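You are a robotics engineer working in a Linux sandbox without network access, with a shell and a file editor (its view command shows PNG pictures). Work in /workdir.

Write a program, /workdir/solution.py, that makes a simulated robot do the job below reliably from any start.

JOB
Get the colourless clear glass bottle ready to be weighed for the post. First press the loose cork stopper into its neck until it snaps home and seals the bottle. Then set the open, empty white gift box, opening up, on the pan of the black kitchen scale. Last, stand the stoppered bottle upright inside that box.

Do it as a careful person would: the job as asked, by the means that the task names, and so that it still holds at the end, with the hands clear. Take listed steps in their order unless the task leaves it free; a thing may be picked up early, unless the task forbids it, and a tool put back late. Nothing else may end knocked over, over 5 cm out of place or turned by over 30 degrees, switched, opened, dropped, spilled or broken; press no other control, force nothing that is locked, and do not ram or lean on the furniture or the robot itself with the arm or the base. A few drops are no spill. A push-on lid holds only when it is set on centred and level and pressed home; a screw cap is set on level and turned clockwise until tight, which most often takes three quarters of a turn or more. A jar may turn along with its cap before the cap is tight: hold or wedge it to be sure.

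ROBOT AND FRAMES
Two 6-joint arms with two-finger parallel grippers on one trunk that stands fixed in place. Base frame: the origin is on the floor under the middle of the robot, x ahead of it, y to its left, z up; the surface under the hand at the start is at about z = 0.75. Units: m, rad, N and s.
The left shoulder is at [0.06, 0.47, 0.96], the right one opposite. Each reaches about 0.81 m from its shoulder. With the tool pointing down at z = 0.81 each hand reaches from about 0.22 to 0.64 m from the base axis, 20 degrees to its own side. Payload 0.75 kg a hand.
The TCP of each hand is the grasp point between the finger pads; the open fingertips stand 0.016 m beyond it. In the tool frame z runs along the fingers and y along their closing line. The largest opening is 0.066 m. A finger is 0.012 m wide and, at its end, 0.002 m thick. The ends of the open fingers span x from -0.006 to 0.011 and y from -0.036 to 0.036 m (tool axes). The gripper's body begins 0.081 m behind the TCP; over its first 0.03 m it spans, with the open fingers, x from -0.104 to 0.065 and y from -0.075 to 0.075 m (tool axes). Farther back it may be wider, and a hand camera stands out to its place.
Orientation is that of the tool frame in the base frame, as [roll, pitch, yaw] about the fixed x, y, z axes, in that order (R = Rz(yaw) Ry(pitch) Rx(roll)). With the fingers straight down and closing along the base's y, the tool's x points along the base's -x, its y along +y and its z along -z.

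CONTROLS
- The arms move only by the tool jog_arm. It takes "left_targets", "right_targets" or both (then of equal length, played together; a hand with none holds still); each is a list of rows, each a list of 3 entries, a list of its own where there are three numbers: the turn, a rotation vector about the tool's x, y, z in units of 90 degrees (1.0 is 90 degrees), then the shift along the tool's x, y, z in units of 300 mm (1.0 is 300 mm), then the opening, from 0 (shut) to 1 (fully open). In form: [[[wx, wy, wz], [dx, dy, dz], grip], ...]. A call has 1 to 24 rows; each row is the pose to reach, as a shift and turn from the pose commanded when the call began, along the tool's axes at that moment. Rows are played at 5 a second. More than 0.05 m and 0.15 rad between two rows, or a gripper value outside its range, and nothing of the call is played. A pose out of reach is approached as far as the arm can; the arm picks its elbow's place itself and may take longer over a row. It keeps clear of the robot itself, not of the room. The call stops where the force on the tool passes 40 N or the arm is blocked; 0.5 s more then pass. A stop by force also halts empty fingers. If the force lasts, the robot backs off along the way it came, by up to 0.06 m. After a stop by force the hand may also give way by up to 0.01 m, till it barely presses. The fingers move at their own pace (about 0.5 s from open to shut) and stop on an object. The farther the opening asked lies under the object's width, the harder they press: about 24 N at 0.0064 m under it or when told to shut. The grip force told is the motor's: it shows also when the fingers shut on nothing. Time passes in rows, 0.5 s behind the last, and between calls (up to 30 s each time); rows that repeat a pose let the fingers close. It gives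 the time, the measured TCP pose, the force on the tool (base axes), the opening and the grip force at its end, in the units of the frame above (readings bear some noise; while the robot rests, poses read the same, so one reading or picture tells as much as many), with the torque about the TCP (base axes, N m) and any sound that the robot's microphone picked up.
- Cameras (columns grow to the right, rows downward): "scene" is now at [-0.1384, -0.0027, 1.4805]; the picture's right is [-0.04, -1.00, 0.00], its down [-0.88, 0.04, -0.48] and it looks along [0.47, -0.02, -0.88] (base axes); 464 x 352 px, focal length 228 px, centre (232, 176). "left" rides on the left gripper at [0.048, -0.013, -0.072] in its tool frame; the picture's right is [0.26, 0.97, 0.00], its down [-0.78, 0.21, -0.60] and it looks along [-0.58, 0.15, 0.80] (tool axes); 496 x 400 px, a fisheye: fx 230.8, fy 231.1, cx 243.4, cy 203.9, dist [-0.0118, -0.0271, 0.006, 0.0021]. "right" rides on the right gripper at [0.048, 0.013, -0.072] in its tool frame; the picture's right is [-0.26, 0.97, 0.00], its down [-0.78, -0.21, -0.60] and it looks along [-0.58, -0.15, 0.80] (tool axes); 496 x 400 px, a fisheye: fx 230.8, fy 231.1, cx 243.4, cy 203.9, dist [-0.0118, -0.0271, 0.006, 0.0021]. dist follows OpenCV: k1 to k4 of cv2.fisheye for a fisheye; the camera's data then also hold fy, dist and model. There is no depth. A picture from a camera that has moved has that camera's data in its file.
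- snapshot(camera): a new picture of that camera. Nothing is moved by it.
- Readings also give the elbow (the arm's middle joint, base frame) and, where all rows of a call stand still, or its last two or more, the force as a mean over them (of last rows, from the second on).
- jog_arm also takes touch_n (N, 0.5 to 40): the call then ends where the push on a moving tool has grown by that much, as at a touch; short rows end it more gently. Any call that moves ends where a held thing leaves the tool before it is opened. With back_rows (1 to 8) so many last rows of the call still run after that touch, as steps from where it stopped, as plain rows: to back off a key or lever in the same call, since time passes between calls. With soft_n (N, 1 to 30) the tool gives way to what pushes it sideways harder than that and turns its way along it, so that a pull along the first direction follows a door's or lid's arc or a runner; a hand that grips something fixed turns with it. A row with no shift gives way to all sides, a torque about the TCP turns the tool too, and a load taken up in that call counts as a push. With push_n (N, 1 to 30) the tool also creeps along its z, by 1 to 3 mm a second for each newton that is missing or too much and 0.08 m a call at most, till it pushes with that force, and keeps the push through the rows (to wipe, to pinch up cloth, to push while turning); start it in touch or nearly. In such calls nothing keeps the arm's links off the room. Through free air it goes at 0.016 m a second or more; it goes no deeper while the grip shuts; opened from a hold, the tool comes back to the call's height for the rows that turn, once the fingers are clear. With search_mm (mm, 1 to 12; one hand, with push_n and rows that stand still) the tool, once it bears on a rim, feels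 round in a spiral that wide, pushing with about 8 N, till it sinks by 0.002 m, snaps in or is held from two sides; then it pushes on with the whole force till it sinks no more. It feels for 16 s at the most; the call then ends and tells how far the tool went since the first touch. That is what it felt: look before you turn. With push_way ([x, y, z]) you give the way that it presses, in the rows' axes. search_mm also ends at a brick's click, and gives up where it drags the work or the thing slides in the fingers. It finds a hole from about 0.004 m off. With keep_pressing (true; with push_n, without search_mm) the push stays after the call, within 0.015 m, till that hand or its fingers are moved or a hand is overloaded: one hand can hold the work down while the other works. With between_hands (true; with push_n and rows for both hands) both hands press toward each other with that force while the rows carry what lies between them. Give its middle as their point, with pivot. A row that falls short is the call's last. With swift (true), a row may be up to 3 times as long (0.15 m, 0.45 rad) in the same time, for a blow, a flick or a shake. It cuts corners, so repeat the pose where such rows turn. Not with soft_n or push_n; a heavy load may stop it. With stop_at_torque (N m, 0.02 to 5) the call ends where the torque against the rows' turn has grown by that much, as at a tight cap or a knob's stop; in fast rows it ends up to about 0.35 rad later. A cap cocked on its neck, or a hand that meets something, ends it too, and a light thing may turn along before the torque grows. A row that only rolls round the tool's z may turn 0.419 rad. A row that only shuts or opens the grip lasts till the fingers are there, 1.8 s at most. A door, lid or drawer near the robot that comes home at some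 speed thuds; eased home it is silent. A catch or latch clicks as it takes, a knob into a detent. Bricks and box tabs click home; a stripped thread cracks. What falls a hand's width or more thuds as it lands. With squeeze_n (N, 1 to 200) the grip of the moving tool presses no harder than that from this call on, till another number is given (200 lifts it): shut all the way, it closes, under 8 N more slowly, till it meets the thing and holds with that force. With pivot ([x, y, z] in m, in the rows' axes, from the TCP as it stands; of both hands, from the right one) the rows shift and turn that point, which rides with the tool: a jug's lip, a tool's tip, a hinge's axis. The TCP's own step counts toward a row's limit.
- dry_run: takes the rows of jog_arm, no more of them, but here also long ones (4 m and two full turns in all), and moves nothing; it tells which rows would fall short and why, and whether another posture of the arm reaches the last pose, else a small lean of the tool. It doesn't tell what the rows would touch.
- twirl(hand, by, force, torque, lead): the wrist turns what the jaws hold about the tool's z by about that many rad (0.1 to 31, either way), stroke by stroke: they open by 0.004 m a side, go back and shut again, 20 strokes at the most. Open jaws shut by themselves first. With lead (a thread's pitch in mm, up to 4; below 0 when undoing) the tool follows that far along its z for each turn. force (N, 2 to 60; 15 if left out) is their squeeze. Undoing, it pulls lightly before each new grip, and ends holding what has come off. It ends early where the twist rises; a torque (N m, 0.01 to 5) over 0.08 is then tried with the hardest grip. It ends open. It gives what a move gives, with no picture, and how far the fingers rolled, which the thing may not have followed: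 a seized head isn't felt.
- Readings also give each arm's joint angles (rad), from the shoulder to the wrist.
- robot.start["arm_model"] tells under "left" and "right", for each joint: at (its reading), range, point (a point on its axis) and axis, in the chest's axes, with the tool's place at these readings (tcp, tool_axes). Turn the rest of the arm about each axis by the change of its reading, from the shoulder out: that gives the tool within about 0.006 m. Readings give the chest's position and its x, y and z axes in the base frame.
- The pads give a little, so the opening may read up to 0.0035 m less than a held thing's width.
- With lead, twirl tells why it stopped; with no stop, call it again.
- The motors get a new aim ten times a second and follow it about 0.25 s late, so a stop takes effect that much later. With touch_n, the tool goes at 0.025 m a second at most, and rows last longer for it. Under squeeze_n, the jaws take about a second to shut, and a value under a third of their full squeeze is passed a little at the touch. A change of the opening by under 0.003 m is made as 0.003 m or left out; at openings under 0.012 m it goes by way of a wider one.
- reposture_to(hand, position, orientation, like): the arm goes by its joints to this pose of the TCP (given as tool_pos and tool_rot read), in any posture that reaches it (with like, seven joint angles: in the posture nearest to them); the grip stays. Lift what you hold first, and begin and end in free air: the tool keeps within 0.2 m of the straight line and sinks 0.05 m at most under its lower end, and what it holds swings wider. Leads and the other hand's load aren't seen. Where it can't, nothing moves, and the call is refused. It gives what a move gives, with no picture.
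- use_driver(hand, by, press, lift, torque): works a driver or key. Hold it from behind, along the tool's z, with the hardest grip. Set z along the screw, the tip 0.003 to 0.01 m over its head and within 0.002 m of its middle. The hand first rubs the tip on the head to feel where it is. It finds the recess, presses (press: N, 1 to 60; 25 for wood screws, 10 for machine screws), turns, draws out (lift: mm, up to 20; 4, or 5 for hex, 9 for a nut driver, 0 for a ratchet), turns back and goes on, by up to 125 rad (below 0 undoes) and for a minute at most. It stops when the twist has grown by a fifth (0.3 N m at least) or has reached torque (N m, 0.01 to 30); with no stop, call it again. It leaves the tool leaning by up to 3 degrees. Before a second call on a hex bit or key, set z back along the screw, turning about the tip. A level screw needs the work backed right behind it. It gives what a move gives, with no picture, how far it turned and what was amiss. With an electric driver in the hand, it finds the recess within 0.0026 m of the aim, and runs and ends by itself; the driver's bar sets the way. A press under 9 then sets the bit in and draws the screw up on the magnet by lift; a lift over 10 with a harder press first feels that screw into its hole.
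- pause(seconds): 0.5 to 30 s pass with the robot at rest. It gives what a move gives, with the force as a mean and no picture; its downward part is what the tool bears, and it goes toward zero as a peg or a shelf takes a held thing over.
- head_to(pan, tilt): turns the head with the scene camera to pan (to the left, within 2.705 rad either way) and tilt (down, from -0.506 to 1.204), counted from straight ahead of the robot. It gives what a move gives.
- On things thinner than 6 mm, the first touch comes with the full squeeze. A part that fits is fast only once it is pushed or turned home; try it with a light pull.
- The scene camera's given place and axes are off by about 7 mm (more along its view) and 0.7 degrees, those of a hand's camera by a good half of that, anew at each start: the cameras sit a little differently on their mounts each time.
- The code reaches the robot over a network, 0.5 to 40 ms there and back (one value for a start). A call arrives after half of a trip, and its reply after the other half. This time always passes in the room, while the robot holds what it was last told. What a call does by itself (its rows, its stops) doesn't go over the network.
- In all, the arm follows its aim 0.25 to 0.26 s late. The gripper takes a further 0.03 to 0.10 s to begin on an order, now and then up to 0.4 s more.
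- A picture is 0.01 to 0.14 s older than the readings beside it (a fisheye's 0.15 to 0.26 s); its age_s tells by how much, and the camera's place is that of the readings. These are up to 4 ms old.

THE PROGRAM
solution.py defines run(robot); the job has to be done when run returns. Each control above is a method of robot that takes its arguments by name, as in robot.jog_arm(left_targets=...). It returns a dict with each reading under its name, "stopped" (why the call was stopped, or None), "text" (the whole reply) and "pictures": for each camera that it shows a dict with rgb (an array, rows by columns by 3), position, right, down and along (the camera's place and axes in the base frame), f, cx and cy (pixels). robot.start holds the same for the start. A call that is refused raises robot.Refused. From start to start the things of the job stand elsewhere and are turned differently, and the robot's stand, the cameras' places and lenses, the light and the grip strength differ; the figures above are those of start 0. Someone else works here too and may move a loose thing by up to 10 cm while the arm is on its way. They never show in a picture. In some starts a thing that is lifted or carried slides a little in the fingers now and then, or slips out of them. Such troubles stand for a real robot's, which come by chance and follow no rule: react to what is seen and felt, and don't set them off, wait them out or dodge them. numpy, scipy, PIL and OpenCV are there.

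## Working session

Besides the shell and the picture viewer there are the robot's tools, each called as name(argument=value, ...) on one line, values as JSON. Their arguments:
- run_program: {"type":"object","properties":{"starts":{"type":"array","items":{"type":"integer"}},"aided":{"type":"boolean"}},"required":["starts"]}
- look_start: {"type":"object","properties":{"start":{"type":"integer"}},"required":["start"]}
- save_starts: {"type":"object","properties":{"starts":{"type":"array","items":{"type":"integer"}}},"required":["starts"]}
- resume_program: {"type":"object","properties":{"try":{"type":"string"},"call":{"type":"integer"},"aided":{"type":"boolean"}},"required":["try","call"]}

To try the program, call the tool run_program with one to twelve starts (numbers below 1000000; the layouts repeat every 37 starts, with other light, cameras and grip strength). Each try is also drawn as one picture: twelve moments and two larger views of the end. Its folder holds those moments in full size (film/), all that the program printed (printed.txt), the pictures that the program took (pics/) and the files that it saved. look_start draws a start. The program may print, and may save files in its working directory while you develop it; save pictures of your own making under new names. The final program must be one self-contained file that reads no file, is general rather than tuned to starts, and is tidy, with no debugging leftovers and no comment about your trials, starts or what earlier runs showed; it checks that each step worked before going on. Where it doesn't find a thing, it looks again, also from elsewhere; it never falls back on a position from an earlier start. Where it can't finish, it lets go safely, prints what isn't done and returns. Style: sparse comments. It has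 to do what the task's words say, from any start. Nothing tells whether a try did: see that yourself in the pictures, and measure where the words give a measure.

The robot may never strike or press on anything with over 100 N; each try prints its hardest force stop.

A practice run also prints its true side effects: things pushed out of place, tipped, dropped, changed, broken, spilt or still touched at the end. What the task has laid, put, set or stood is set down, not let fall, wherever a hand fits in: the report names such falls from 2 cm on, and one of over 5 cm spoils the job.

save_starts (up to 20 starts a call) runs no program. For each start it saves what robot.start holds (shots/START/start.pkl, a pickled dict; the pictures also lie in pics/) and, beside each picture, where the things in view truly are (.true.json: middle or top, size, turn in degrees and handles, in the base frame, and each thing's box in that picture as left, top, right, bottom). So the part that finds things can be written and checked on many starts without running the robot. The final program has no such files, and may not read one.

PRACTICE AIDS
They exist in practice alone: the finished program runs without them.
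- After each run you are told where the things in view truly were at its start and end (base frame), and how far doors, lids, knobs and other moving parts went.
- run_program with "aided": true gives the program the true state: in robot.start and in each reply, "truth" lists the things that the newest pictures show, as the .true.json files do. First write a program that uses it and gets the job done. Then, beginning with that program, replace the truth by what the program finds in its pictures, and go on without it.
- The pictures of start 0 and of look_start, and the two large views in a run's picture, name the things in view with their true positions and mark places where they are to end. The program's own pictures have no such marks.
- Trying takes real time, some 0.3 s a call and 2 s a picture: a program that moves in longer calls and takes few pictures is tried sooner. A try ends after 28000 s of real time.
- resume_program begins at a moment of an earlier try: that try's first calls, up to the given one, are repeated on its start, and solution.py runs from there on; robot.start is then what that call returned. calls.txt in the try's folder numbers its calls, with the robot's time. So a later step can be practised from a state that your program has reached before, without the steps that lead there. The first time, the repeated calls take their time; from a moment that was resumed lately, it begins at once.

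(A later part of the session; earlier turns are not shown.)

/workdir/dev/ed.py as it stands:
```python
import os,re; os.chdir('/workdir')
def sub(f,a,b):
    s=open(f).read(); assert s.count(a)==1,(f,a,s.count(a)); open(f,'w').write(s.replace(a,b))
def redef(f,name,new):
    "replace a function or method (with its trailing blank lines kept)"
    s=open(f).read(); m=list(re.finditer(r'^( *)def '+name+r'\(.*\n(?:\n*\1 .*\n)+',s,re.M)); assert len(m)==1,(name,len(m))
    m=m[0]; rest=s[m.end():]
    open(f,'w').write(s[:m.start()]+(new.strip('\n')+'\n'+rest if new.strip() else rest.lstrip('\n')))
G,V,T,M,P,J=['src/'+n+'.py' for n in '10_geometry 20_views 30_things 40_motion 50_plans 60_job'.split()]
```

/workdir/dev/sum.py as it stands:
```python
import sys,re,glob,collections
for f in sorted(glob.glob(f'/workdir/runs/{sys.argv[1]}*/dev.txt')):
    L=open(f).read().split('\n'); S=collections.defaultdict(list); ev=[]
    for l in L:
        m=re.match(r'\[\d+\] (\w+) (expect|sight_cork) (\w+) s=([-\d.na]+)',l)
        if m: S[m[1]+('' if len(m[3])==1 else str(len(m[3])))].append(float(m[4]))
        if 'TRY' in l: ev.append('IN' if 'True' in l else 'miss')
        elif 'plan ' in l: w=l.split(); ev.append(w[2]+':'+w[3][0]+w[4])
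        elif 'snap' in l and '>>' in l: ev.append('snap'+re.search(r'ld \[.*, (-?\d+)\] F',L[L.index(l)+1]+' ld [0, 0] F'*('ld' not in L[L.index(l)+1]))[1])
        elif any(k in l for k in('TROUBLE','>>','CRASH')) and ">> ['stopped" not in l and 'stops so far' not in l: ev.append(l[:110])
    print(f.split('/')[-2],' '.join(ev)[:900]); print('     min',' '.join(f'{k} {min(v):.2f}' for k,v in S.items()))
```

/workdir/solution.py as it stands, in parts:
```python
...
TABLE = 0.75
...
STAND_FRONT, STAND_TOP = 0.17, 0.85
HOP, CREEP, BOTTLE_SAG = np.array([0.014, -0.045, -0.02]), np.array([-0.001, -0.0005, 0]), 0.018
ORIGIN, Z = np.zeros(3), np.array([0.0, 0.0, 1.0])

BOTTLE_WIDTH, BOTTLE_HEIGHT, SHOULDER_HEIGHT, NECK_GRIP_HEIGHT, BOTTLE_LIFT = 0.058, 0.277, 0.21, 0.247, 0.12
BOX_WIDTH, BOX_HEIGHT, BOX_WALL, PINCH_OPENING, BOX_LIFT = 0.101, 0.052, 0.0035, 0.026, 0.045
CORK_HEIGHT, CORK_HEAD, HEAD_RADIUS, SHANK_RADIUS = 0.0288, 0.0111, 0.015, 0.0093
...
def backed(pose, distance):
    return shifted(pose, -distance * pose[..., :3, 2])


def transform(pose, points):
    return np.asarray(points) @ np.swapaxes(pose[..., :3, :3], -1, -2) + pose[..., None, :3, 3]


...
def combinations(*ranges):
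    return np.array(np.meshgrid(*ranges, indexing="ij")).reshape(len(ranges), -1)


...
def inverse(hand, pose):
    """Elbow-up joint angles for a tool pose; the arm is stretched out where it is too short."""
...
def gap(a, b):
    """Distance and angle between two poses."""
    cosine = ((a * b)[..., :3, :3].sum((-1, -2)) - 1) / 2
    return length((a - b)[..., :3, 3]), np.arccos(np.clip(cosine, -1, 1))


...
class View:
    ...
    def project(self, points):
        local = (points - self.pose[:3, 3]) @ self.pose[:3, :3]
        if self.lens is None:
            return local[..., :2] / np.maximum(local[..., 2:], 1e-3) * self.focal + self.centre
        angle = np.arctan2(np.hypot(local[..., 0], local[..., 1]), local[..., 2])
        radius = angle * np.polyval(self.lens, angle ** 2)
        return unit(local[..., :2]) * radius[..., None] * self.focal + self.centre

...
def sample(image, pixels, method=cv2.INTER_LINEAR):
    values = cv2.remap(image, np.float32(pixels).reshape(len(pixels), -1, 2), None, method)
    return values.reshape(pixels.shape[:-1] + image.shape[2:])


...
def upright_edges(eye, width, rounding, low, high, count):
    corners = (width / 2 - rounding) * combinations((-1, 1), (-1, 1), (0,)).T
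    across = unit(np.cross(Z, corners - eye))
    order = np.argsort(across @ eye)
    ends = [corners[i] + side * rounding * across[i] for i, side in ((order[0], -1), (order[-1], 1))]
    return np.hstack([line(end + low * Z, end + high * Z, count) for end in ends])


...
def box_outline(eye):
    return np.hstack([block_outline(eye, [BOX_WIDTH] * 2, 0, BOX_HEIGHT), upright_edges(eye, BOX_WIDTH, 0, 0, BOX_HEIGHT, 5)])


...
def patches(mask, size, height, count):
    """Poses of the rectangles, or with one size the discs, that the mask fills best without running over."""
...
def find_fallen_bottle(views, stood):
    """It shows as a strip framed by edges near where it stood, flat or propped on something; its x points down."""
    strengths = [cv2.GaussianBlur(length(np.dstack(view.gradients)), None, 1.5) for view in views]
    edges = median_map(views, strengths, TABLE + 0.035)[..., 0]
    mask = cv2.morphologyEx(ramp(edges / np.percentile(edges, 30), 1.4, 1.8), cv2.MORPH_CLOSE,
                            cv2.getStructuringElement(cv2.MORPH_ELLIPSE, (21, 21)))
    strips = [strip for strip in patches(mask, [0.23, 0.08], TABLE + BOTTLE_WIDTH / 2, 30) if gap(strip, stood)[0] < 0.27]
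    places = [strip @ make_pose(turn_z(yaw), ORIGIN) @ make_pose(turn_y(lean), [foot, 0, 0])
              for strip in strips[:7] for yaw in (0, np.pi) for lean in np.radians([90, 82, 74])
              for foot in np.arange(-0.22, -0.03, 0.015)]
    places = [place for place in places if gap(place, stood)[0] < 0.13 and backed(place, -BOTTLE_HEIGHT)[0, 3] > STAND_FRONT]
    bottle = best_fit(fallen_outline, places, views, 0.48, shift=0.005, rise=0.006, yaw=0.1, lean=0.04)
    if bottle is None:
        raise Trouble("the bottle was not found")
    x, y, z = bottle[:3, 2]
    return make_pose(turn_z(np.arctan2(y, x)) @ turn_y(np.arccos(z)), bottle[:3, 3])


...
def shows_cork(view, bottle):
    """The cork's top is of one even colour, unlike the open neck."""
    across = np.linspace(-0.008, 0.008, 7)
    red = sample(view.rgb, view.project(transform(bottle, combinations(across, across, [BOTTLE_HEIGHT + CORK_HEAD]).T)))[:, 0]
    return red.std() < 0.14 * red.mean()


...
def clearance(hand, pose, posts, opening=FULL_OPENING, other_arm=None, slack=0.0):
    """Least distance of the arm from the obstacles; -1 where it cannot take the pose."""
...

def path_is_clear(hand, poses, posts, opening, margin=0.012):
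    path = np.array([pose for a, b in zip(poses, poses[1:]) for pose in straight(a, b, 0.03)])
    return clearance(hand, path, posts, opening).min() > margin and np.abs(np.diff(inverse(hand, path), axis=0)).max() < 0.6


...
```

run_program(starts=[61,69,70,71,72,73,74,75,76,77,78,79], aided=true)

```text
start 61: the program ran to its end; ended at 376 s after 348 calls; force stops 0; side effects: none; picture: runs/023_start61/film.png
truly, at the start (base frame, m): clear gift bottle middle [0.348, 0.072, 0.888], turned 91.0 degrees; gift box middle [0.501, 0.108, 0.776], turned -108.0 degrees; kitchen scale pan top [0.368, -0.08, 0.768], turned -90.0 degrees; gift box top [0.501, 0.108, 0.754], turned -108.0 degrees; clear gift bottle stopper middle [0.32, 0.22, 0.764], turned -90.0 degrees; kitchen scale tare button middle [0.264, -0.135, 0.769], slid to -0.0 (shut 0.0, open 0.002); kitchen scale middle [0.35, -0.08, 0.759], turned -90.0 degrees
truly, at the end (base frame, m): clear gift bottle middle [0.369, -0.078, 0.91], turned 91.0 degrees; gift box middle [0.366, -0.078, 0.794], turned -90.0 degrees; kitchen scale pan top [0.368, -0.08, 0.768], turned -90.0 degrees; gift box top [0.366, -0.078, 0.772], turned -90.0 degrees; clear gift bottle stopper middle [0.369, -0.078, 1.047], turned -53.0 degrees; dial middle [0.61, 0.255, 0.798], turned to 0.0 degrees (shut 0.0, open 355.0); silver rhinestone strip middle [0.552, -0.32, 0.751], its own corners [[0.446, -0.283, 0.751], [0.442, -0.298, 0.751], [0.661, -0.349, 0.751], [0.665, -0.334, 0.751]], 100% lying open; sponge middle [0.6, 0.4, 0.766]; kitchen timer middle [0.61, 0.255, 0.767], turned -80.0 degrees; kitchen scale tare button middle [0.264, -0.135, 0.769], slid to -0.0 (shut 0.0, open 0.002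)
truly, parts that move: kitchen scale tare button slides from 0 (shut) to 2 (open) mm: -0 at the start, -0 to -0 on the way, -0 at the end; dial turns from 0 (shut) to 355 (open) degrees: 0 at the start, 0 to 0 on the way, 0 at the end
Done: the corked bottle stands in the box on the scale.

start 69: the program ran to its end; ended at 283 s after 243 calls; force stops 0; side effects: none; picture: runs/023_start69/film.png
truly, at the start (base frame, m): clear gift bottle middle [0.299, 0.009, 0.888], turned 179.0 degrees; gift box middle [0.507, -0.01, 0.776], turned -5.0 degrees; kitchen scale pan top [0.368, -0.18, 0.768], turned -90.0 degrees; gift box top [0.507, -0.01, 0.754], turned -5.0 degrees; clear gift bottle stopper middle [0.32, 0.12, 0.764], turned -90.0 degrees; kitchen scale tare button middle [0.264, -0.235, 0.769], slid to -0.0 (shut 0.0, open 0.002); kitchen scale middle [0.35, -0.18, 0.759], turned -90.0 degrees
truly, at the end (base frame, m): clear gift bottle middle [0.372, -0.174, 0.91], turned -176.0 degrees; gift box middle [0.371, -0.177, 0.794], turned 0.0 degrees; kitchen scale pan top [0.368, -0.18, 0.768], turned -90.0 degrees; gift box top [0.371, -0.177, 0.772], turned 0.0 degrees; clear gift bottle stopper middle [0.372, -0.174, 1.047], turned 4.0 degrees; kitchen scale tare button middle [0.264, -0.235, 0.769], slid to -0.0 (shut 0.0, open 0.002); silver rhinestone strip middle [0.552, -0.42, 0.751], its own corners [[0.446, -0.383, 0.751], [0.442, -0.398, 0.751], [0.661, -0.449, 0.751], [0.665, -0.434, 0.751]], 100% lying open; kitchen scale middle [0.35, -0.18, 0.759], turned -90.0 degrees; sponge middle [0.6, 0.3, 0.766]; dial middle [0.61, 0.155, 0.798], turned to 0.0 degrees (shut 0.0, open 355.0)
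truly, parts that move: kitchen scale tare button slides from 0 (shut) to 2 (open) mm: -0 at the start, -0 to -0 on the way, -0 at the end; dial turns from 0 (shut) to 355 (open) degrees: 0 at the start, 0 to 0 on the way, 0 at the end
Done: the corked bottle stands in the box on the scale.

start 70: the program ran to its end; ended at 373 s after 323 calls; force stops 0; side effects: none; picture: runs/023_start70/film.png
truly, at the start (base frame, m): clear gift bottle middle [0.379, 0.057, 0.888], turned 103.0 degrees; gift box middle [0.589, -0.073, 0.776], turned -109.0 degrees; kitchen scale pan top [0.38, -0.14, 0.768], turned -135.0 degrees; gift box top [0.589, -0.073, 0.754], turned -109.0 degrees; kitchen scale tare button middle [0.268, -0.105, 0.769], slid to -0.0 (shut 0.0, open 0.002); kitchen scale middle [0.368, -0.127, 0.759], turned -135.0 degrees
truly, at the end (base frame, m): clear gift bottle middle [0.377, -0.142, 0.91], turned 50.0 degrees; gift box middle [0.38, -0.143, 0.794], turned -134.0 degrees; clear gift bottle stopper middle [0.377, -0.142, 1.047], turned 176.0 degrees; gold bottle middle [0.514, -0.474, 0.782], turned -135.0 degrees; silver rhinestone strip middle [0.341, -0.44, 0.751], its own corners [[0.292, -0.339, 0.751], [0.279, -0.347, 0.751], [0.398, -0.537, 0.751], [0.411, -0.53, 0.751]], 100% lying open; kitchen scale middle [0.368, -0.127, 0.759], turned -135.0 degrees
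truly, parts that move: kitchen scale tare button slides from 0 (shut) to 2 (open) mm: -0 at the start, -0 to -0 on the way, -0 at the end; dial turns from 0 (shut) to 355 (open) degrees: 0 at the start, 0 to 0 on the way, 0 at the end
Done: the corked bottle stands in the box on the scale.

start 71: the program ran to its end; ended at 378 s after 288 calls; force stops 0; side effects: none; picture: runs/023_start71/film.png
truly, at the start (base frame, m): clear gift bottle middle [0.391, 0.233, 0.888], turned -167.0 degrees; gift box middle [0.443, 0.126, 0.776], turned -91.0 degrees; kitchen scale pan top [0.368, -0.08, 0.768], turned -90.0 degrees; gift box top [0.443, 0.126, 0.754], turned -91.0 degrees; clear gift bottle stopper middle [0.32, 0.22, 0.764], turned -90.0 degrees; dial middle [0.61, 0.255, 0.798], turned to 0.0 degrees (shut 0.0, open 355.0); sponge middle [0.6, 0.4, 0.766]
truly, at the end (base frame, m): clear gift bottle middle [0.373, -0.086, 0.91], turned -175.0 degrees; gift box middle [0.372, -0.085, 0.794], turned -180.0 degrees; kitchen scale pan top [0.368, -0.08, 0.768], turned -90.0 degrees; gift box top [0.372, -0.085, 0.772], turned -180.0 degrees; clear gift bottle stopper middle [0.373, -0.086, 1.047], turned -175.0 degrees; dial middle [0.61, 0.255, 0.798], turned to 0.0 degrees (shut 0.0, open 355.0); sponge middle [0.6, 0.4, 0.766]; silver rhinestone strip middle [0.552, -0.32, 0.751], its own corners [[0.446, -0.283, 0.751], [0.442, -0.298, 0.751], [0.661, -0.349, 0.751], [0.665, -0.334, 0.751]], 100% lying open; kitchen timer middle [0.61, 0.255, 0.767], turned -80.0 degrees; kitchen scale tare button middle [0.264, -0.135, 0.769], slid to -0.0 (shut 0.0, open 0.002)
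truly, parts that move: dial turns from 0 (shut) to 355 (open) degrees: 0 at the start, 0 to 0 on the way, 0 at the end; kitchen scale tare button slides from 0 (shut) to 2 (open) mm: -0 at the start, -0 to -0 on the way, -0 at the end
Looking again: the bottle is not where it was.
Done: the corked bottle stands in the box on the scale.

start 72: the program ran to its end; ended at 292 s after 244 calls; force stops 0; side effects: none; picture: runs/023_start72/film.png
truly, at the start (base frame, m): clear gift bottle middle [0.256, 0.067, 0.888], turned -36.0 degrees; gift box middle [0.53, 0.141, 0.776], turned -162.0 degrees; kitchen scale pan top [0.418, -0.13, 0.768], turned -90.0 degrees; gift box top [0.53, 0.141, 0.754], turned -162.0 degrees; clear gift bottle stopper middle [0.37, 0.17, 0.764], turned -90.0 degrees; kitchen scale tare button middle [0.314, -0.185, 0.769], slid to -0.0 (shut 0.0, open 0.002); kitchen scale middle [0.4, -0.13, 0.759], turned -90.0 degrees
truly, at the end (base frame, m): clear gift bottle middle [0.423, -0.13, 0.91], turned -102.0 degrees; gift box middle [0.419, -0.134, 0.794], turned 165.0 degrees; kitchen scale pan top [0.418, -0.13, 0.768], turned -90.0 degrees; gift box top [0.419, -0.134, 0.772], turned 165.0 degrees; clear gift bottle stopper middle [0.423, -0.13, 1.047], turned -138.0 degrees; kitchen scale tare button middle [0.314, -0.185, 0.769], slid to -0.0 (shut 0.0, open 0.002); silver rhinestone strip middle [0.602, -0.37, 0.751], its own corners [[0.496, -0.333, 0.751], [0.492, -0.348, 0.751], [0.711, -0.399, 0.751], [0.715, -0.384, 0.751]], 100% lying open; kitchen scale middle [0.4, -0.13, 0.759], turned -90.0 degrees; sponge middle [0.65, 0.35, 0.766]
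truly, parts that move: kitchen scale tare button slides from 0 (shut) to 2 (open) mm: -0 at the start, -0 to -0 on the way, -0 at the end; dial turns from 0 (shut) to 355 (open) degrees: 0 at the start, 0 to 0 on the way, 0 at the end
Done: the corked bottle stands in the box on the scale.

start 73: the program ran to its end; ended at 384 s after 317 calls; force stops 0; side effects: none; picture: runs/023_start73/film.png
truly, at the start (base frame, m): clear gift bottle middle [0.442, 0.07, 0.888], turned 89.0 degrees; gift box middle [0.52, -0.04, 0.776], turned -90.0 degrees; kitchen scale pan top [0.418, -0.18, 0.768], turned -90.0 degrees; gift box top [0.52, -0.04, 0.754], turned -90.0 degrees; clear gift bottle stopper middle [0.37, 0.12, 0.764], turned -90.0 degrees; kitchen scale tare button middle [0.314, -0.235, 0.769], slid to -0.0 (shut 0.0, open 0.002); kitchen scale middle [0.4, -0.18, 0.759], turned -90.0 degrees
truly, at the end (base frame, m): clear gift bottle middle [0.426, -0.177, 0.91], turned 90.0 degrees; gift box middle [0.417, -0.18, 0.794], turned -91.0 degrees; kitchen scale pan top [0.418, -0.18, 0.768], turned -90.0 degrees; gift box top [0.417, -0.18, 0.772], turned -91.0 degrees; clear gift bottle stopper middle [0.426, -0.177, 1.047], turned -126.0 degrees; kitchen scale tare button middle [0.314, -0.235, 0.769], slid to -0.0 (shut 0.0, open 0.002); kitchen scale middle [0.4, -0.18, 0.759], turned -90.0 degrees; silver rhinestone strip middle [0.602, -0.42, 0.751], its own corners [[0.496, -0.384, 0.751], [0.492, -0.398, 0.751], [0.711, -0.449, 0.751], [0.715, -0.434, 0.751]], 100% lying open; sponge middle [0.65, 0.3, 0.766]
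truly, parts that move: kitchen scale tare button slides from 0 (shut) to 2 (open) mm: -0 at the start, -0 to -0 on the way, -0 at the end; dial turns from 0 (shut) to 355 (open) degrees: 0 at the start, 0 to 0 on the way, 0 at the end
Looking again: stopped in row 6 (right hand): the held thing left the tool.
Done: the corked bottle stands in the box on the scale.

start 74: the program ran to its end; ended at 291 s after 247 calls; force stops 0; side effects: none; picture: runs/023_start74/film.png
truly, at the start (base frame, m): clear gift bottle middle [0.271, 0.09, 0.888], turned 35.0 degrees; gift box middle [0.415, 0.035, 0.776], turned 92.0 degrees; kitchen scale pan top [0.318, -0.13, 0.768], turned -90.0 degrees; gift box top [0.415, 0.035, 0.754], turned 92.0 degrees; kitchen scale middle [0.3, -0.13, 0.759], turned -90.0 degrees; kitchen scale tare button middle [0.214, -0.185, 0.769], slid to -0.0 (shut 0.0, open 0.002); clear gift bottle stopper middle [0.27, 0.17, 0.764], turned -90.0 degrees
truly, at the end (base frame, m): clear gift bottle middle [0.32, -0.123, 0.91], turned -3.0 degrees; gift box middle [0.318, -0.126, 0.794], turned 89.0 degrees; kitchen scale pan top [0.318, -0.13, 0.768], turned -90.0 degrees; gift box top [0.318, -0.126, 0.772], turned 89.0 degrees; clear gift bottle stopper middle [0.32, -0.123, 1.047], turned -75.0 degrees; silver rhinestone strip middle [0.502, -0.37, 0.751], its own corners [[0.396, -0.333, 0.751], [0.392, -0.348, 0.751], [0.611, -0.399, 0.751], [0.615, -0.384, 0.751]], 100% lying open; sponge middle [0.55, 0.35, 0.766]; dial middle [0.56, 0.205, 0.798], turned to 0.0 degrees (shut 0.0, open 355.0); kitchen timer middle [0.56, 0.205, 0.767], turned -80.0 degrees; gold bottle middle [0.648, -0.272, 0.782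], turned -90.0 degrees; kitchen scale tare button middle [0.214, -0.185, 0.769], slid to -0.0 (shut 0.0, open 0.002); kitchen scale middle [0.3, -0.13, 0.759], turned -90.0 degrees
truly, parts that move: kitchen scale tare button slides from 0 (shut) to 2 (open) mm: -0 at the start, -0 to -0 on the way, -0 at the end; dial turns from 0 (shut) to 355 (open) degrees: 0 at the start, 0 to 0 on the way, 0 at the end
Done: the corked bottle stands in the box on the scale.

start 75: the program ran to its end; ended at 344 s after 300 calls; force stops 0; side effects: none; picture: runs/023_start75/film.png
truly, at the start (base frame, m): clear gift bottle middle [0.344, 0.121, 0.888], turned -26.0 degrees; gift box middle [0.42, 0.01, 0.776], turned -90.0 degrees; kitchen scale pan top [0.318, -0.13, 0.768], turned -90.0 degrees; gift box top [0.42, 0.01, 0.754], turned -90.0 degrees; kitchen scale middle [0.3, -0.13, 0.759], turned -90.0 degrees; kitchen scale tare button middle [0.214, -0.185, 0.769], slid to -0.0 (shut 0.0, open 0.002); clear gift bottle stopper middle [0.27, 0.17, 0.764], turned -90.0 degrees
truly, at the end (base frame, m): clear gift bottle middle [0.322, -0.127, 0.91], turned -3.0 degrees; gift box middle [0.319, -0.128, 0.794], turned -90.0 degrees; kitchen scale pan top [0.318, -0.13, 0.768], turned -90.0 degrees; gift box top [0.319, -0.128, 0.772], turned -90.0 degrees; clear gift bottle stopper middle [0.322, -0.127, 1.047], turned -21.0 degrees; silver rhinestone strip middle [0.502, -0.37, 0.751], its own corners [[0.396, -0.333, 0.751], [0.392, -0.348, 0.751], [0.611, -0.399, 0.751], [0.615, -0.384, 0.751]], 100% lying open; sponge middle [0.55, 0.35, 0.766]; dial middle [0.56, 0.205, 0.798], turned to 0.0 degrees (shut 0.0, open 355.0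); kitchen timer middle [0.56, 0.205, 0.767], turned -80.0 degrees; gold bottle middle [0.648, -0.272, 0.782], turned -90.0 degrees; kitchen scale tare button middle [0.214, -0.185, 0.769], slid to -0.0 (shut 0.0, open 0.002); kitchen scale middle [0.3, -0.13, 0.759], turned -90.0 degrees
truly, parts that move: kitchen scale tare button slides from 0 (shut) to 2 (open) mm: -0 at the start, -0 to -0 on the way, -0 at the end; dial turns from 0 (shut) to 355 (open) degrees: 0 at the start, 0 to 0 on the way, 0 at the end
Done: the corked bottle stands in the box on the scale.

start 76: the program ran to its end; ended at 275 s after 243 calls; force stops 0; side effects: none; picture: runs/023_start76/film.png
truly, at the start (base frame, m): clear gift bottle middle [0.296, 0.019, 0.888], turned 123.0 degrees; gift box middle [0.536, 0.063, 0.776], turned -119.0 degrees; kitchen scale pan top [0.418, -0.13, 0.768], turned -90.0 degrees; gift box top [0.536, 0.063, 0.754], turned -119.0 degrees; clear gift bottle stopper middle [0.37, 0.17, 0.764], turned -90.0 degrees; kitchen scale tare button middle [0.314, -0.185, 0.769], slid to -0.0 (shut 0.0, open 0.002); kitchen scale middle [0.4, -0.13, 0.759], turned -90.0 degrees
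truly, at the end (base frame, m): clear gift bottle middle [0.415, -0.128, 0.91], turned 93.0 degrees; gift box middle [0.417, -0.13, 0.794], turned -91.0 degrees; kitchen scale pan top [0.418, -0.13, 0.768], turned -90.0 degrees; gift box top [0.417, -0.13, 0.772], turned -91.0 degrees; clear gift bottle stopper middle [0.415, -0.128, 1.047], turned -105.0 degrees; kitchen scale tare button middle [0.314, -0.185, 0.769], slid to -0.0 (shut 0.0, open 0.002); silver rhinestone strip middle [0.602, -0.37, 0.751], its own corners [[0.496, -0.334, 0.751], [0.492, -0.348, 0.751], [0.711, -0.399, 0.751], [0.715, -0.384, 0.751]], 100% lying open; kitchen scale middle [0.4, -0.13, 0.759], turned -90.0 degrees; sponge middle [0.65, 0.35, 0.766]
truly, parts that move: kitchen scale tare button slides from 0 (shut) to 2 (open) mm: -0 at the start, -0 to -0 on the way, -0 at the end; dial turns from 0 (shut) to 355 (open) degrees: 0 at the start, 0 to 0 on the way, 0 at the end
Done: the corked bottle stands in the box on the scale.

start 77: the program ran to its end; ended at 284 s after 249 calls; force stops 0; side effects: none; picture: runs/023_start77/film.png
truly, at the start (base frame, m): clear gift bottle middle [0.313, 0.062, 0.888], turned 18.0 degrees; gift box middle [0.488, 0.078, 0.776], turned -10.0 degrees; kitchen scale pan top [0.368, -0.08, 0.768], turned -90.0 degrees; kitchen scale tare button middle [0.264, -0.135, 0.769], slid to -0.0 (shut 0.0, open 0.002); kitchen scale middle [0.35, -0.08, 0.759], turned -90.0 degrees; clear gift bottle stopper middle [0.32, 0.22, 0.764], turned -90.0 degrees
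truly, at the end (base frame, m): clear gift bottle middle [0.369, -0.083, 0.91], turned -9.0 degrees; gift box middle [0.367, -0.086, 0.794], turned -15.0 degrees; kitchen scale pan top [0.368, -0.08, 0.768], turned -90.0 degrees; gift box top [0.367, -0.086, 0.772], turned -15.0 degrees; clear gift bottle stopper middle [0.369, -0.083, 1.047], turned -81.0 degrees; dial middle [0.61, 0.255, 0.798], turned to 0.0 degrees (shut 0.0, open 355.0); silver rhinestone strip middle [0.552, -0.32, 0.751], its own corners [[0.446, -0.283, 0.751], [0.442, -0.298, 0.751], [0.661, -0.349, 0.751], [0.665, -0.334, 0.751]], 100% lying open; sponge middle [0.6, 0.4, 0.766]; kitchen timer middle [0.61, 0.255, 0.767], turned -80.0 degrees; kitchen scale tare button middle [0.264, -0.135, 0.769], slid to -0.0 (shut 0.0, open 0.002)
truly, parts that move: kitchen scale tare button slides from 0 (shut) to 2 (open) mm: -0 at the start, -0 to -0 on the way, -0 at the end; dial turns from 0 (shut) to 355 (open) degrees: 0 at the start, 0 to 0 on the way, 0 at the end
Done: the corked bottle stands in the box on the scale.

start 78: the program ran to its end; ended at 284 s after 248 calls; force stops 0; side effects: none; picture: runs/023_start78/film.png
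truly, at the start (base frame, m): clear gift bottle middle [0.258, 0.101, 0.888], turned -65.0 degrees; gift box middle [0.46, 0.093, 0.776], turned 9.0 degrees; kitchen scale pan top [0.318, -0.13, 0.768], turned -90.0 degrees; gift box top [0.46, 0.093, 0.754], turned 9.0 degrees; clear gift bottle stopper middle [0.27, 0.17, 0.764], turned -90.0 degrees; dial middle [0.56, 0.205, 0.798], turned to 0.0 degrees (shut 0.0, open 355.0)
truly, at the end (base frame, m): clear gift bottle middle [0.318, -0.14, 0.91], turned -83.0 degrees; gift box middle [0.322, -0.13, 0.794], turned 90.0 degrees; clear gift bottle stopper middle [0.318, -0.14, 1.047], turned -65.0 degrees; silver rhinestone strip middle [0.502, -0.37, 0.751], its own corners [[0.396, -0.333, 0.751], [0.392, -0.348, 0.751], [0.611, -0.399, 0.751], [0.615, -0.384, 0.751]], 100% lying open; sponge middle [0.55, 0.35, 0.766]; dial middle [0.56, 0.205, 0.798], turned to 0.0 degrees (shut 0.0, open 355.0); kitchen timer middle [0.56, 0.205, 0.767], turned -80.0 degrees; gold bottle middle [0.648, -0.272, 0.782], turned -90.0 degrees; kitchen scale tare button middle [0.214, -0.185, 0.769], slid to -0.0 (shut 0.0, open 0.002); kitchen scale middle [0.3, -0.13, 0.759], turned -90.0 degrees
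truly, parts that move: dial turns from 0 (shut) to 355 (open) degrees: 0 at the start, 0 to 0 on the way, 0 at the end; kitchen scale tare button slides from 0 (shut) to 2 (open) mm: -0 at the start, -0 to -0 on the way, -0 at the end
Done: the corked bottle stands in the box on the scale.

start 79: the program ran to its end; ended at 276 s after 238 calls; force stops 0; side effects: none; picture: runs/023_start79/film.png
truly, at the start (base frame, m): clear gift bottle middle [0.227, 0.058, 0.888], turned -77.0 degrees; gift box middle [0.474, 0.112, 0.776], turned 166.0 degrees; kitchen scale pan top [0.368, -0.08, 0.768], turned -90.0 degrees; gift box top [0.474, 0.112, 0.754], turned 166.0 degrees; clear gift bottle stopper middle [0.32, 0.22, 0.764], turned -90.0 degrees; kitchen scale tare button middle [0.264, -0.135, 0.769], slid to -0.0 (shut 0.0, open 0.002); kitchen scale middle [0.35, -0.08, 0.759], turned -90.0 degrees
truly, at the end (base frame, m): clear gift bottle middle [0.366, -0.083, 0.91], turned -87.0 degrees; gift box middle [0.368, -0.084, 0.794], turned -180.0 degrees; kitchen scale pan top [0.368, -0.08, 0.768], turned -90.0 degrees; gift box top [0.368, -0.084, 0.772], turned -180.0 degrees; clear gift bottle stopper middle [0.366, -0.083, 1.047], turned -69.0 degrees; dial middle [0.61, 0.255, 0.798], turned to 0.0 degrees (shut 0.0, open 355.0); silver rhinestone strip middle [0.552, -0.32, 0.751], its own corners [[0.446, -0.283, 0.751], [0.442, -0.298, 0.751], [0.661, -0.349, 0.751], [0.665, -0.334, 0.751]], 100% lying open; sponge middle [0.6, 0.4, 0.766]; kitchen timer middle [0.61, 0.255, 0.767], turned -80.0 degrees; kitchen scale tare button middle [0.264, -0.135, 0.769], slid to -0.0 (shut 0.0, open 0.002)
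truly, parts that move: kitchen scale tare button slides from 0 (shut) to 2 (open) mm: -0 at the start, -0 to -0 on the way, -0 at the end; dial turns from 0 (shut) to 355 (open) degrees: 0 at the start, 0 to 0 on the way, 0 at the end
Done: the corked bottle stands in the box on the scale.
```

```bash
cd /workdir; cp -r src keep/src_023; python3 dev/sum.py 023 | cut -c1-200; grep -B3 -A1 "TROUBLE" runs/023_start71/dev.txt | cut -c1-170; grep "found bottle" runs/023_start71/dev.txt; cat dev/build.sh; awk 'length>120{print FILENAME": "FNR": "length}' src/*.py; python3 -m pyflakes --version
```

```text
023_start61 cork:l20 miss miss IN press:l10 snap-20 relay:l10 box:r40 bottle:r60
     min cork 0.80 bottle2 0.60 neck 0.76 corked 0.80 box 1.09 box3 0.72 scale3 0.84 box2 1.01 boxed3 0.54
023_start69 cork:l29 IN press:l15 snap-32 box:r20 bottle:r40
     min cork 0.84 bottle2 0.71 neck 0.74 corked 0.94 box 1.15 box3 0.91 scale3 0.86 box2 1.10 boxed3 0.67
023_start70 cork:l20 miss miss IN press:l15 snap-18 box:r30 bottle:r60
     min cork 0.90 bottle2 0.66 neck 0.68 corked 0.81 box 1.16 box3 0.88 scale3 0.79 box2 0.97 boxed3 0.65
023_start71 cork:l41 [57] TROUBLE the bottle is not where it was cork:l41 IN press:l0 snap-15 box:l20 bottle:l60
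     min cork 0.88 bottle2 0.39 neck 0.96 corked 0.81 box 0.99 box3 0.94 scale3 0.95 box2 0.99 boxed3 0.60
023_start72 cork:l20 IN press:l0 snap-8 box:l50 bottle:r50
     min cork 0.89 bottle2 0.80 neck 0.71 corked 0.76 box 0.89 box3 0.88 scale3 0.92 box2 0.94 boxed3 0.59
023_start73 cork:l41 IN press:l25 snap-32 box:r40 bottle:r80 [210] TROUBLE stopped in row 6 (right hand): the held thing left the tool bottle:r70
     min cork 0.88 bottle2 0.66 neck 0.76 corked 0.74 box 0.97 box3 0.90 scale3 0.79 box2 0.92 boxed3 0.60
023_start74 cork:l44 IN press:l0 snap-19 box:r40 bottle:r50
     min cork 0.94 bottle2 0.65 neck 0.83 corked 0.75 box 1.37 box3 0.99 scale3 0.74 box2 1.06 boxed3 0.67
023_start75 cork:l38 miss miss IN press:l0 snap-22 box:r30 bottle:l80
     min cork 0.93 bottle2 0.71 neck 0.76 corked 0.65 box 1.26 box3 0.81 scale3 0.73 box2 1.02 boxed3 0.70
023_start76 cork:l20 IN press:l15 snap-25 box:r40 bottle:r40
     min cork 0.78 bottle2 0.61 neck 0.66 corked 0.69 box 0.90 box3 0.89 scale3 0.86 box2 1.09 boxed3 0.62
023_start77 cork:l20 IN press:l5 snap-33 box:l50 bottle:r50
     min cork 0.82 bottle2 0.56 neck 0.69 corked 0.81 box 1.14 box3 0.72 scale3 0.93 box2 0.93 boxed3 0.64
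023_start78 cork:l47 IN press:l0 snap-19 box:r40 bottle:r50
     min cork 0.85 bottle2 0.56 neck 0.60 corked 0.72 box 0.94 box3 0.65 scale3 0.55 box2 0.98 boxed3 0.69
023_start79 cork:l20 IN press:l0 snap-18 box:l40 bottle:r40
     min cork 0.95 bottle2 0.54 neck 0.71 corked 0.87 box 1.38 box3 0.71 scale3 0.86 box2 1.10 boxed3 0.56
[55] cork expect l s=0.93 [0.3189, 0.2228, 0.749] d [-2.2, 0.8, -1.0] 0 [0.32, 0.22, 0.764] 0
[55] cork follow l s=0.94 [0.319, 0.2229, 0.7489] d [0.1, 0.1, -0.1] 0 [0.32, 0.22, 0.764] 0
[57] bottle expect sr s=0.39 [0.3921, 0.2335, 0.7504] d [0.2, -2.8, 0.2] 0 [0.391, 0.233, 0.888] 0
[57] TROUBLE the bottle is not where it was
[57] == withdraw 0
[51] found bottle [0.392, 0.2364, 0.7502] 0 [0.391, 0.233, 0.888]
[107] found bottle [0.3916, 0.2359, 0.7502] 0 [0.391, 0.233, 0.888]
cd /workdir; if [ "$1" = final ]; then cat src/*.py > solution.py; else cat src/*.py $1 dev/wrap.py > solution.py; fi; python3 -m pyflakes solution.py 2>/dev/null; python3 -c "import solution" && wc -l solution.py
src/30_things.py: 44: 126
src/30_things.py: 225: 122
src/30_things.py: 229: 125
src/30_things.py: 264: 126
src/50_plans.py: 30: 124
src/50_plans.py: 136: 124
python3.13: No module named pyflakes
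```

```bash
cd /workdir && cat > /tmp/e.py <<'E'
exec(open('/workdir/dev/ed.py').read())
sub(T,'''0, BOX_HEIGHT), upright_edges(eye, BOX_WIDTH, 0, 0, BOX_HEIGHT, 5)])''','''0, BOX_HEIGHT),
                      upright_edges(eye, BOX_WIDTH, 0, 0, BOX_HEIGHT, 5)])''')
sub(T,'''    strips = [strip for strip in patches(mask, [0.23, 0.08], TABLE + BOTTLE_WIDTH / 2, 30) if gap(strip, stood)[0] < 0.27]
''','''    strips = patches(mask, [0.23, 0.08], TABLE + BOTTLE_WIDTH / 2, 30)
    strips = [strip for strip in strips if gap(strip, stood)[0] < 0.27]
''')
sub(T,'''    places = [place for place in places if gap(place, stood)[0] < 0.13 and backed(place, -BOTTLE_HEIGHT)[0, 3] > STAND_FRONT]
''','''    places = [place for place in places
              if gap(place, stood)[0] < 0.13 and backed(place, -BOTTLE_HEIGHT)[0, 3] > STAND_FRONT]
''')
sub(T,'''    red = sample(view.rgb, view.project(transform(bottle, combinations(across, across, [BOTTLE_HEIGHT + CORK_HEAD]).T)))[:, 0]
''','''    top = transform(bottle, combinations(across, across, [BOTTLE_HEIGHT + CORK_HEAD]).T)
    red = sample(view.rgb, view.project(top))[:, 0]
''')
sub(P,'''    return clearance(hand, path, posts, opening).min() > margin and np.abs(np.diff(inverse(hand, path), axis=0)).max() < 0.6
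''','''    smooth = np.abs(np.diff(inverse(hand, path), axis=0)).max() < 0.6
    return smooth and clearance(hand, path, posts, opening).min() > 0.012
''')
sub(P,'def path_is_clear(hand, poses, posts, opening, margin=0.012):','def path_is_clear(hand, poses, posts, opening):')
sub(G,'''HOP, CREEP, BOTTLE_SAG = np.array([0.014, -0.045, -0.02]), np.array([-0.001, -0.0005, 0]), 0.018
''','''HOP = np.array([0.014, -0.045, -0.02])  # rad; frees the three big joints from their friction
CREEP = np.array([-0.001, -0.0005, 0])  # m, outward and sideways; how far the tool runs on after a hop
BOTTLE_SAG = 0.018  # rad at the shoulder for each metre of lever
''')
E
python3 /tmp/e.py; sh dev/build.sh final; cat > dev/unused.py <<'E'
import ast,collections
t=ast.parse(open('/workdir/solution.py').read())
loads=collections.Counter(n.id for n in ast.walk(t) if isinstance(n,ast.Name) and isinstance(n.ctx,ast.Load))+collections.Counter(n.attr for n in ast.walk(t) if isinstance(n,ast.Attribute) and isinstance(n.ctx,ast.Load))
for n in ast.walk(t):
    if isinstance(n,(ast.FunctionDef,ast.ClassDef)) and not loads[n.name]: print('def',n.name)
    if isinstance(n,ast.Attribute) and not loads[n.attr]: print('attr',n.attr)
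    if isinstance(n,ast.Name) and not loads[n.id] and n.id!='_': print('name',n.id)
    if isinstance(n,ast.FunctionDef):
        L={m.id for m in ast.walk(n) if isinstance(m,ast.Name) and isinstance(m.ctx,ast.Load)}
        S={m.id for m in ast.walk(n) if isinstance(m,ast.Name)}|{a.arg for a in n.args.args}
        if S-L-{'_'}: print(n.name,S-L-{'_'})
E
python3 dev/unused.py; awk 'length>120' solution.py; sh dev/build.sh
```

```text
1414 solution.py
def run
def __init__
def __init__
def __init__
def __init__
                + 2 * np.mean([strain(hand, place @ grasps, [], bend=1.3) for place in bottle_way(bottle, spins, ends)], 0))
1470 solution.py
```

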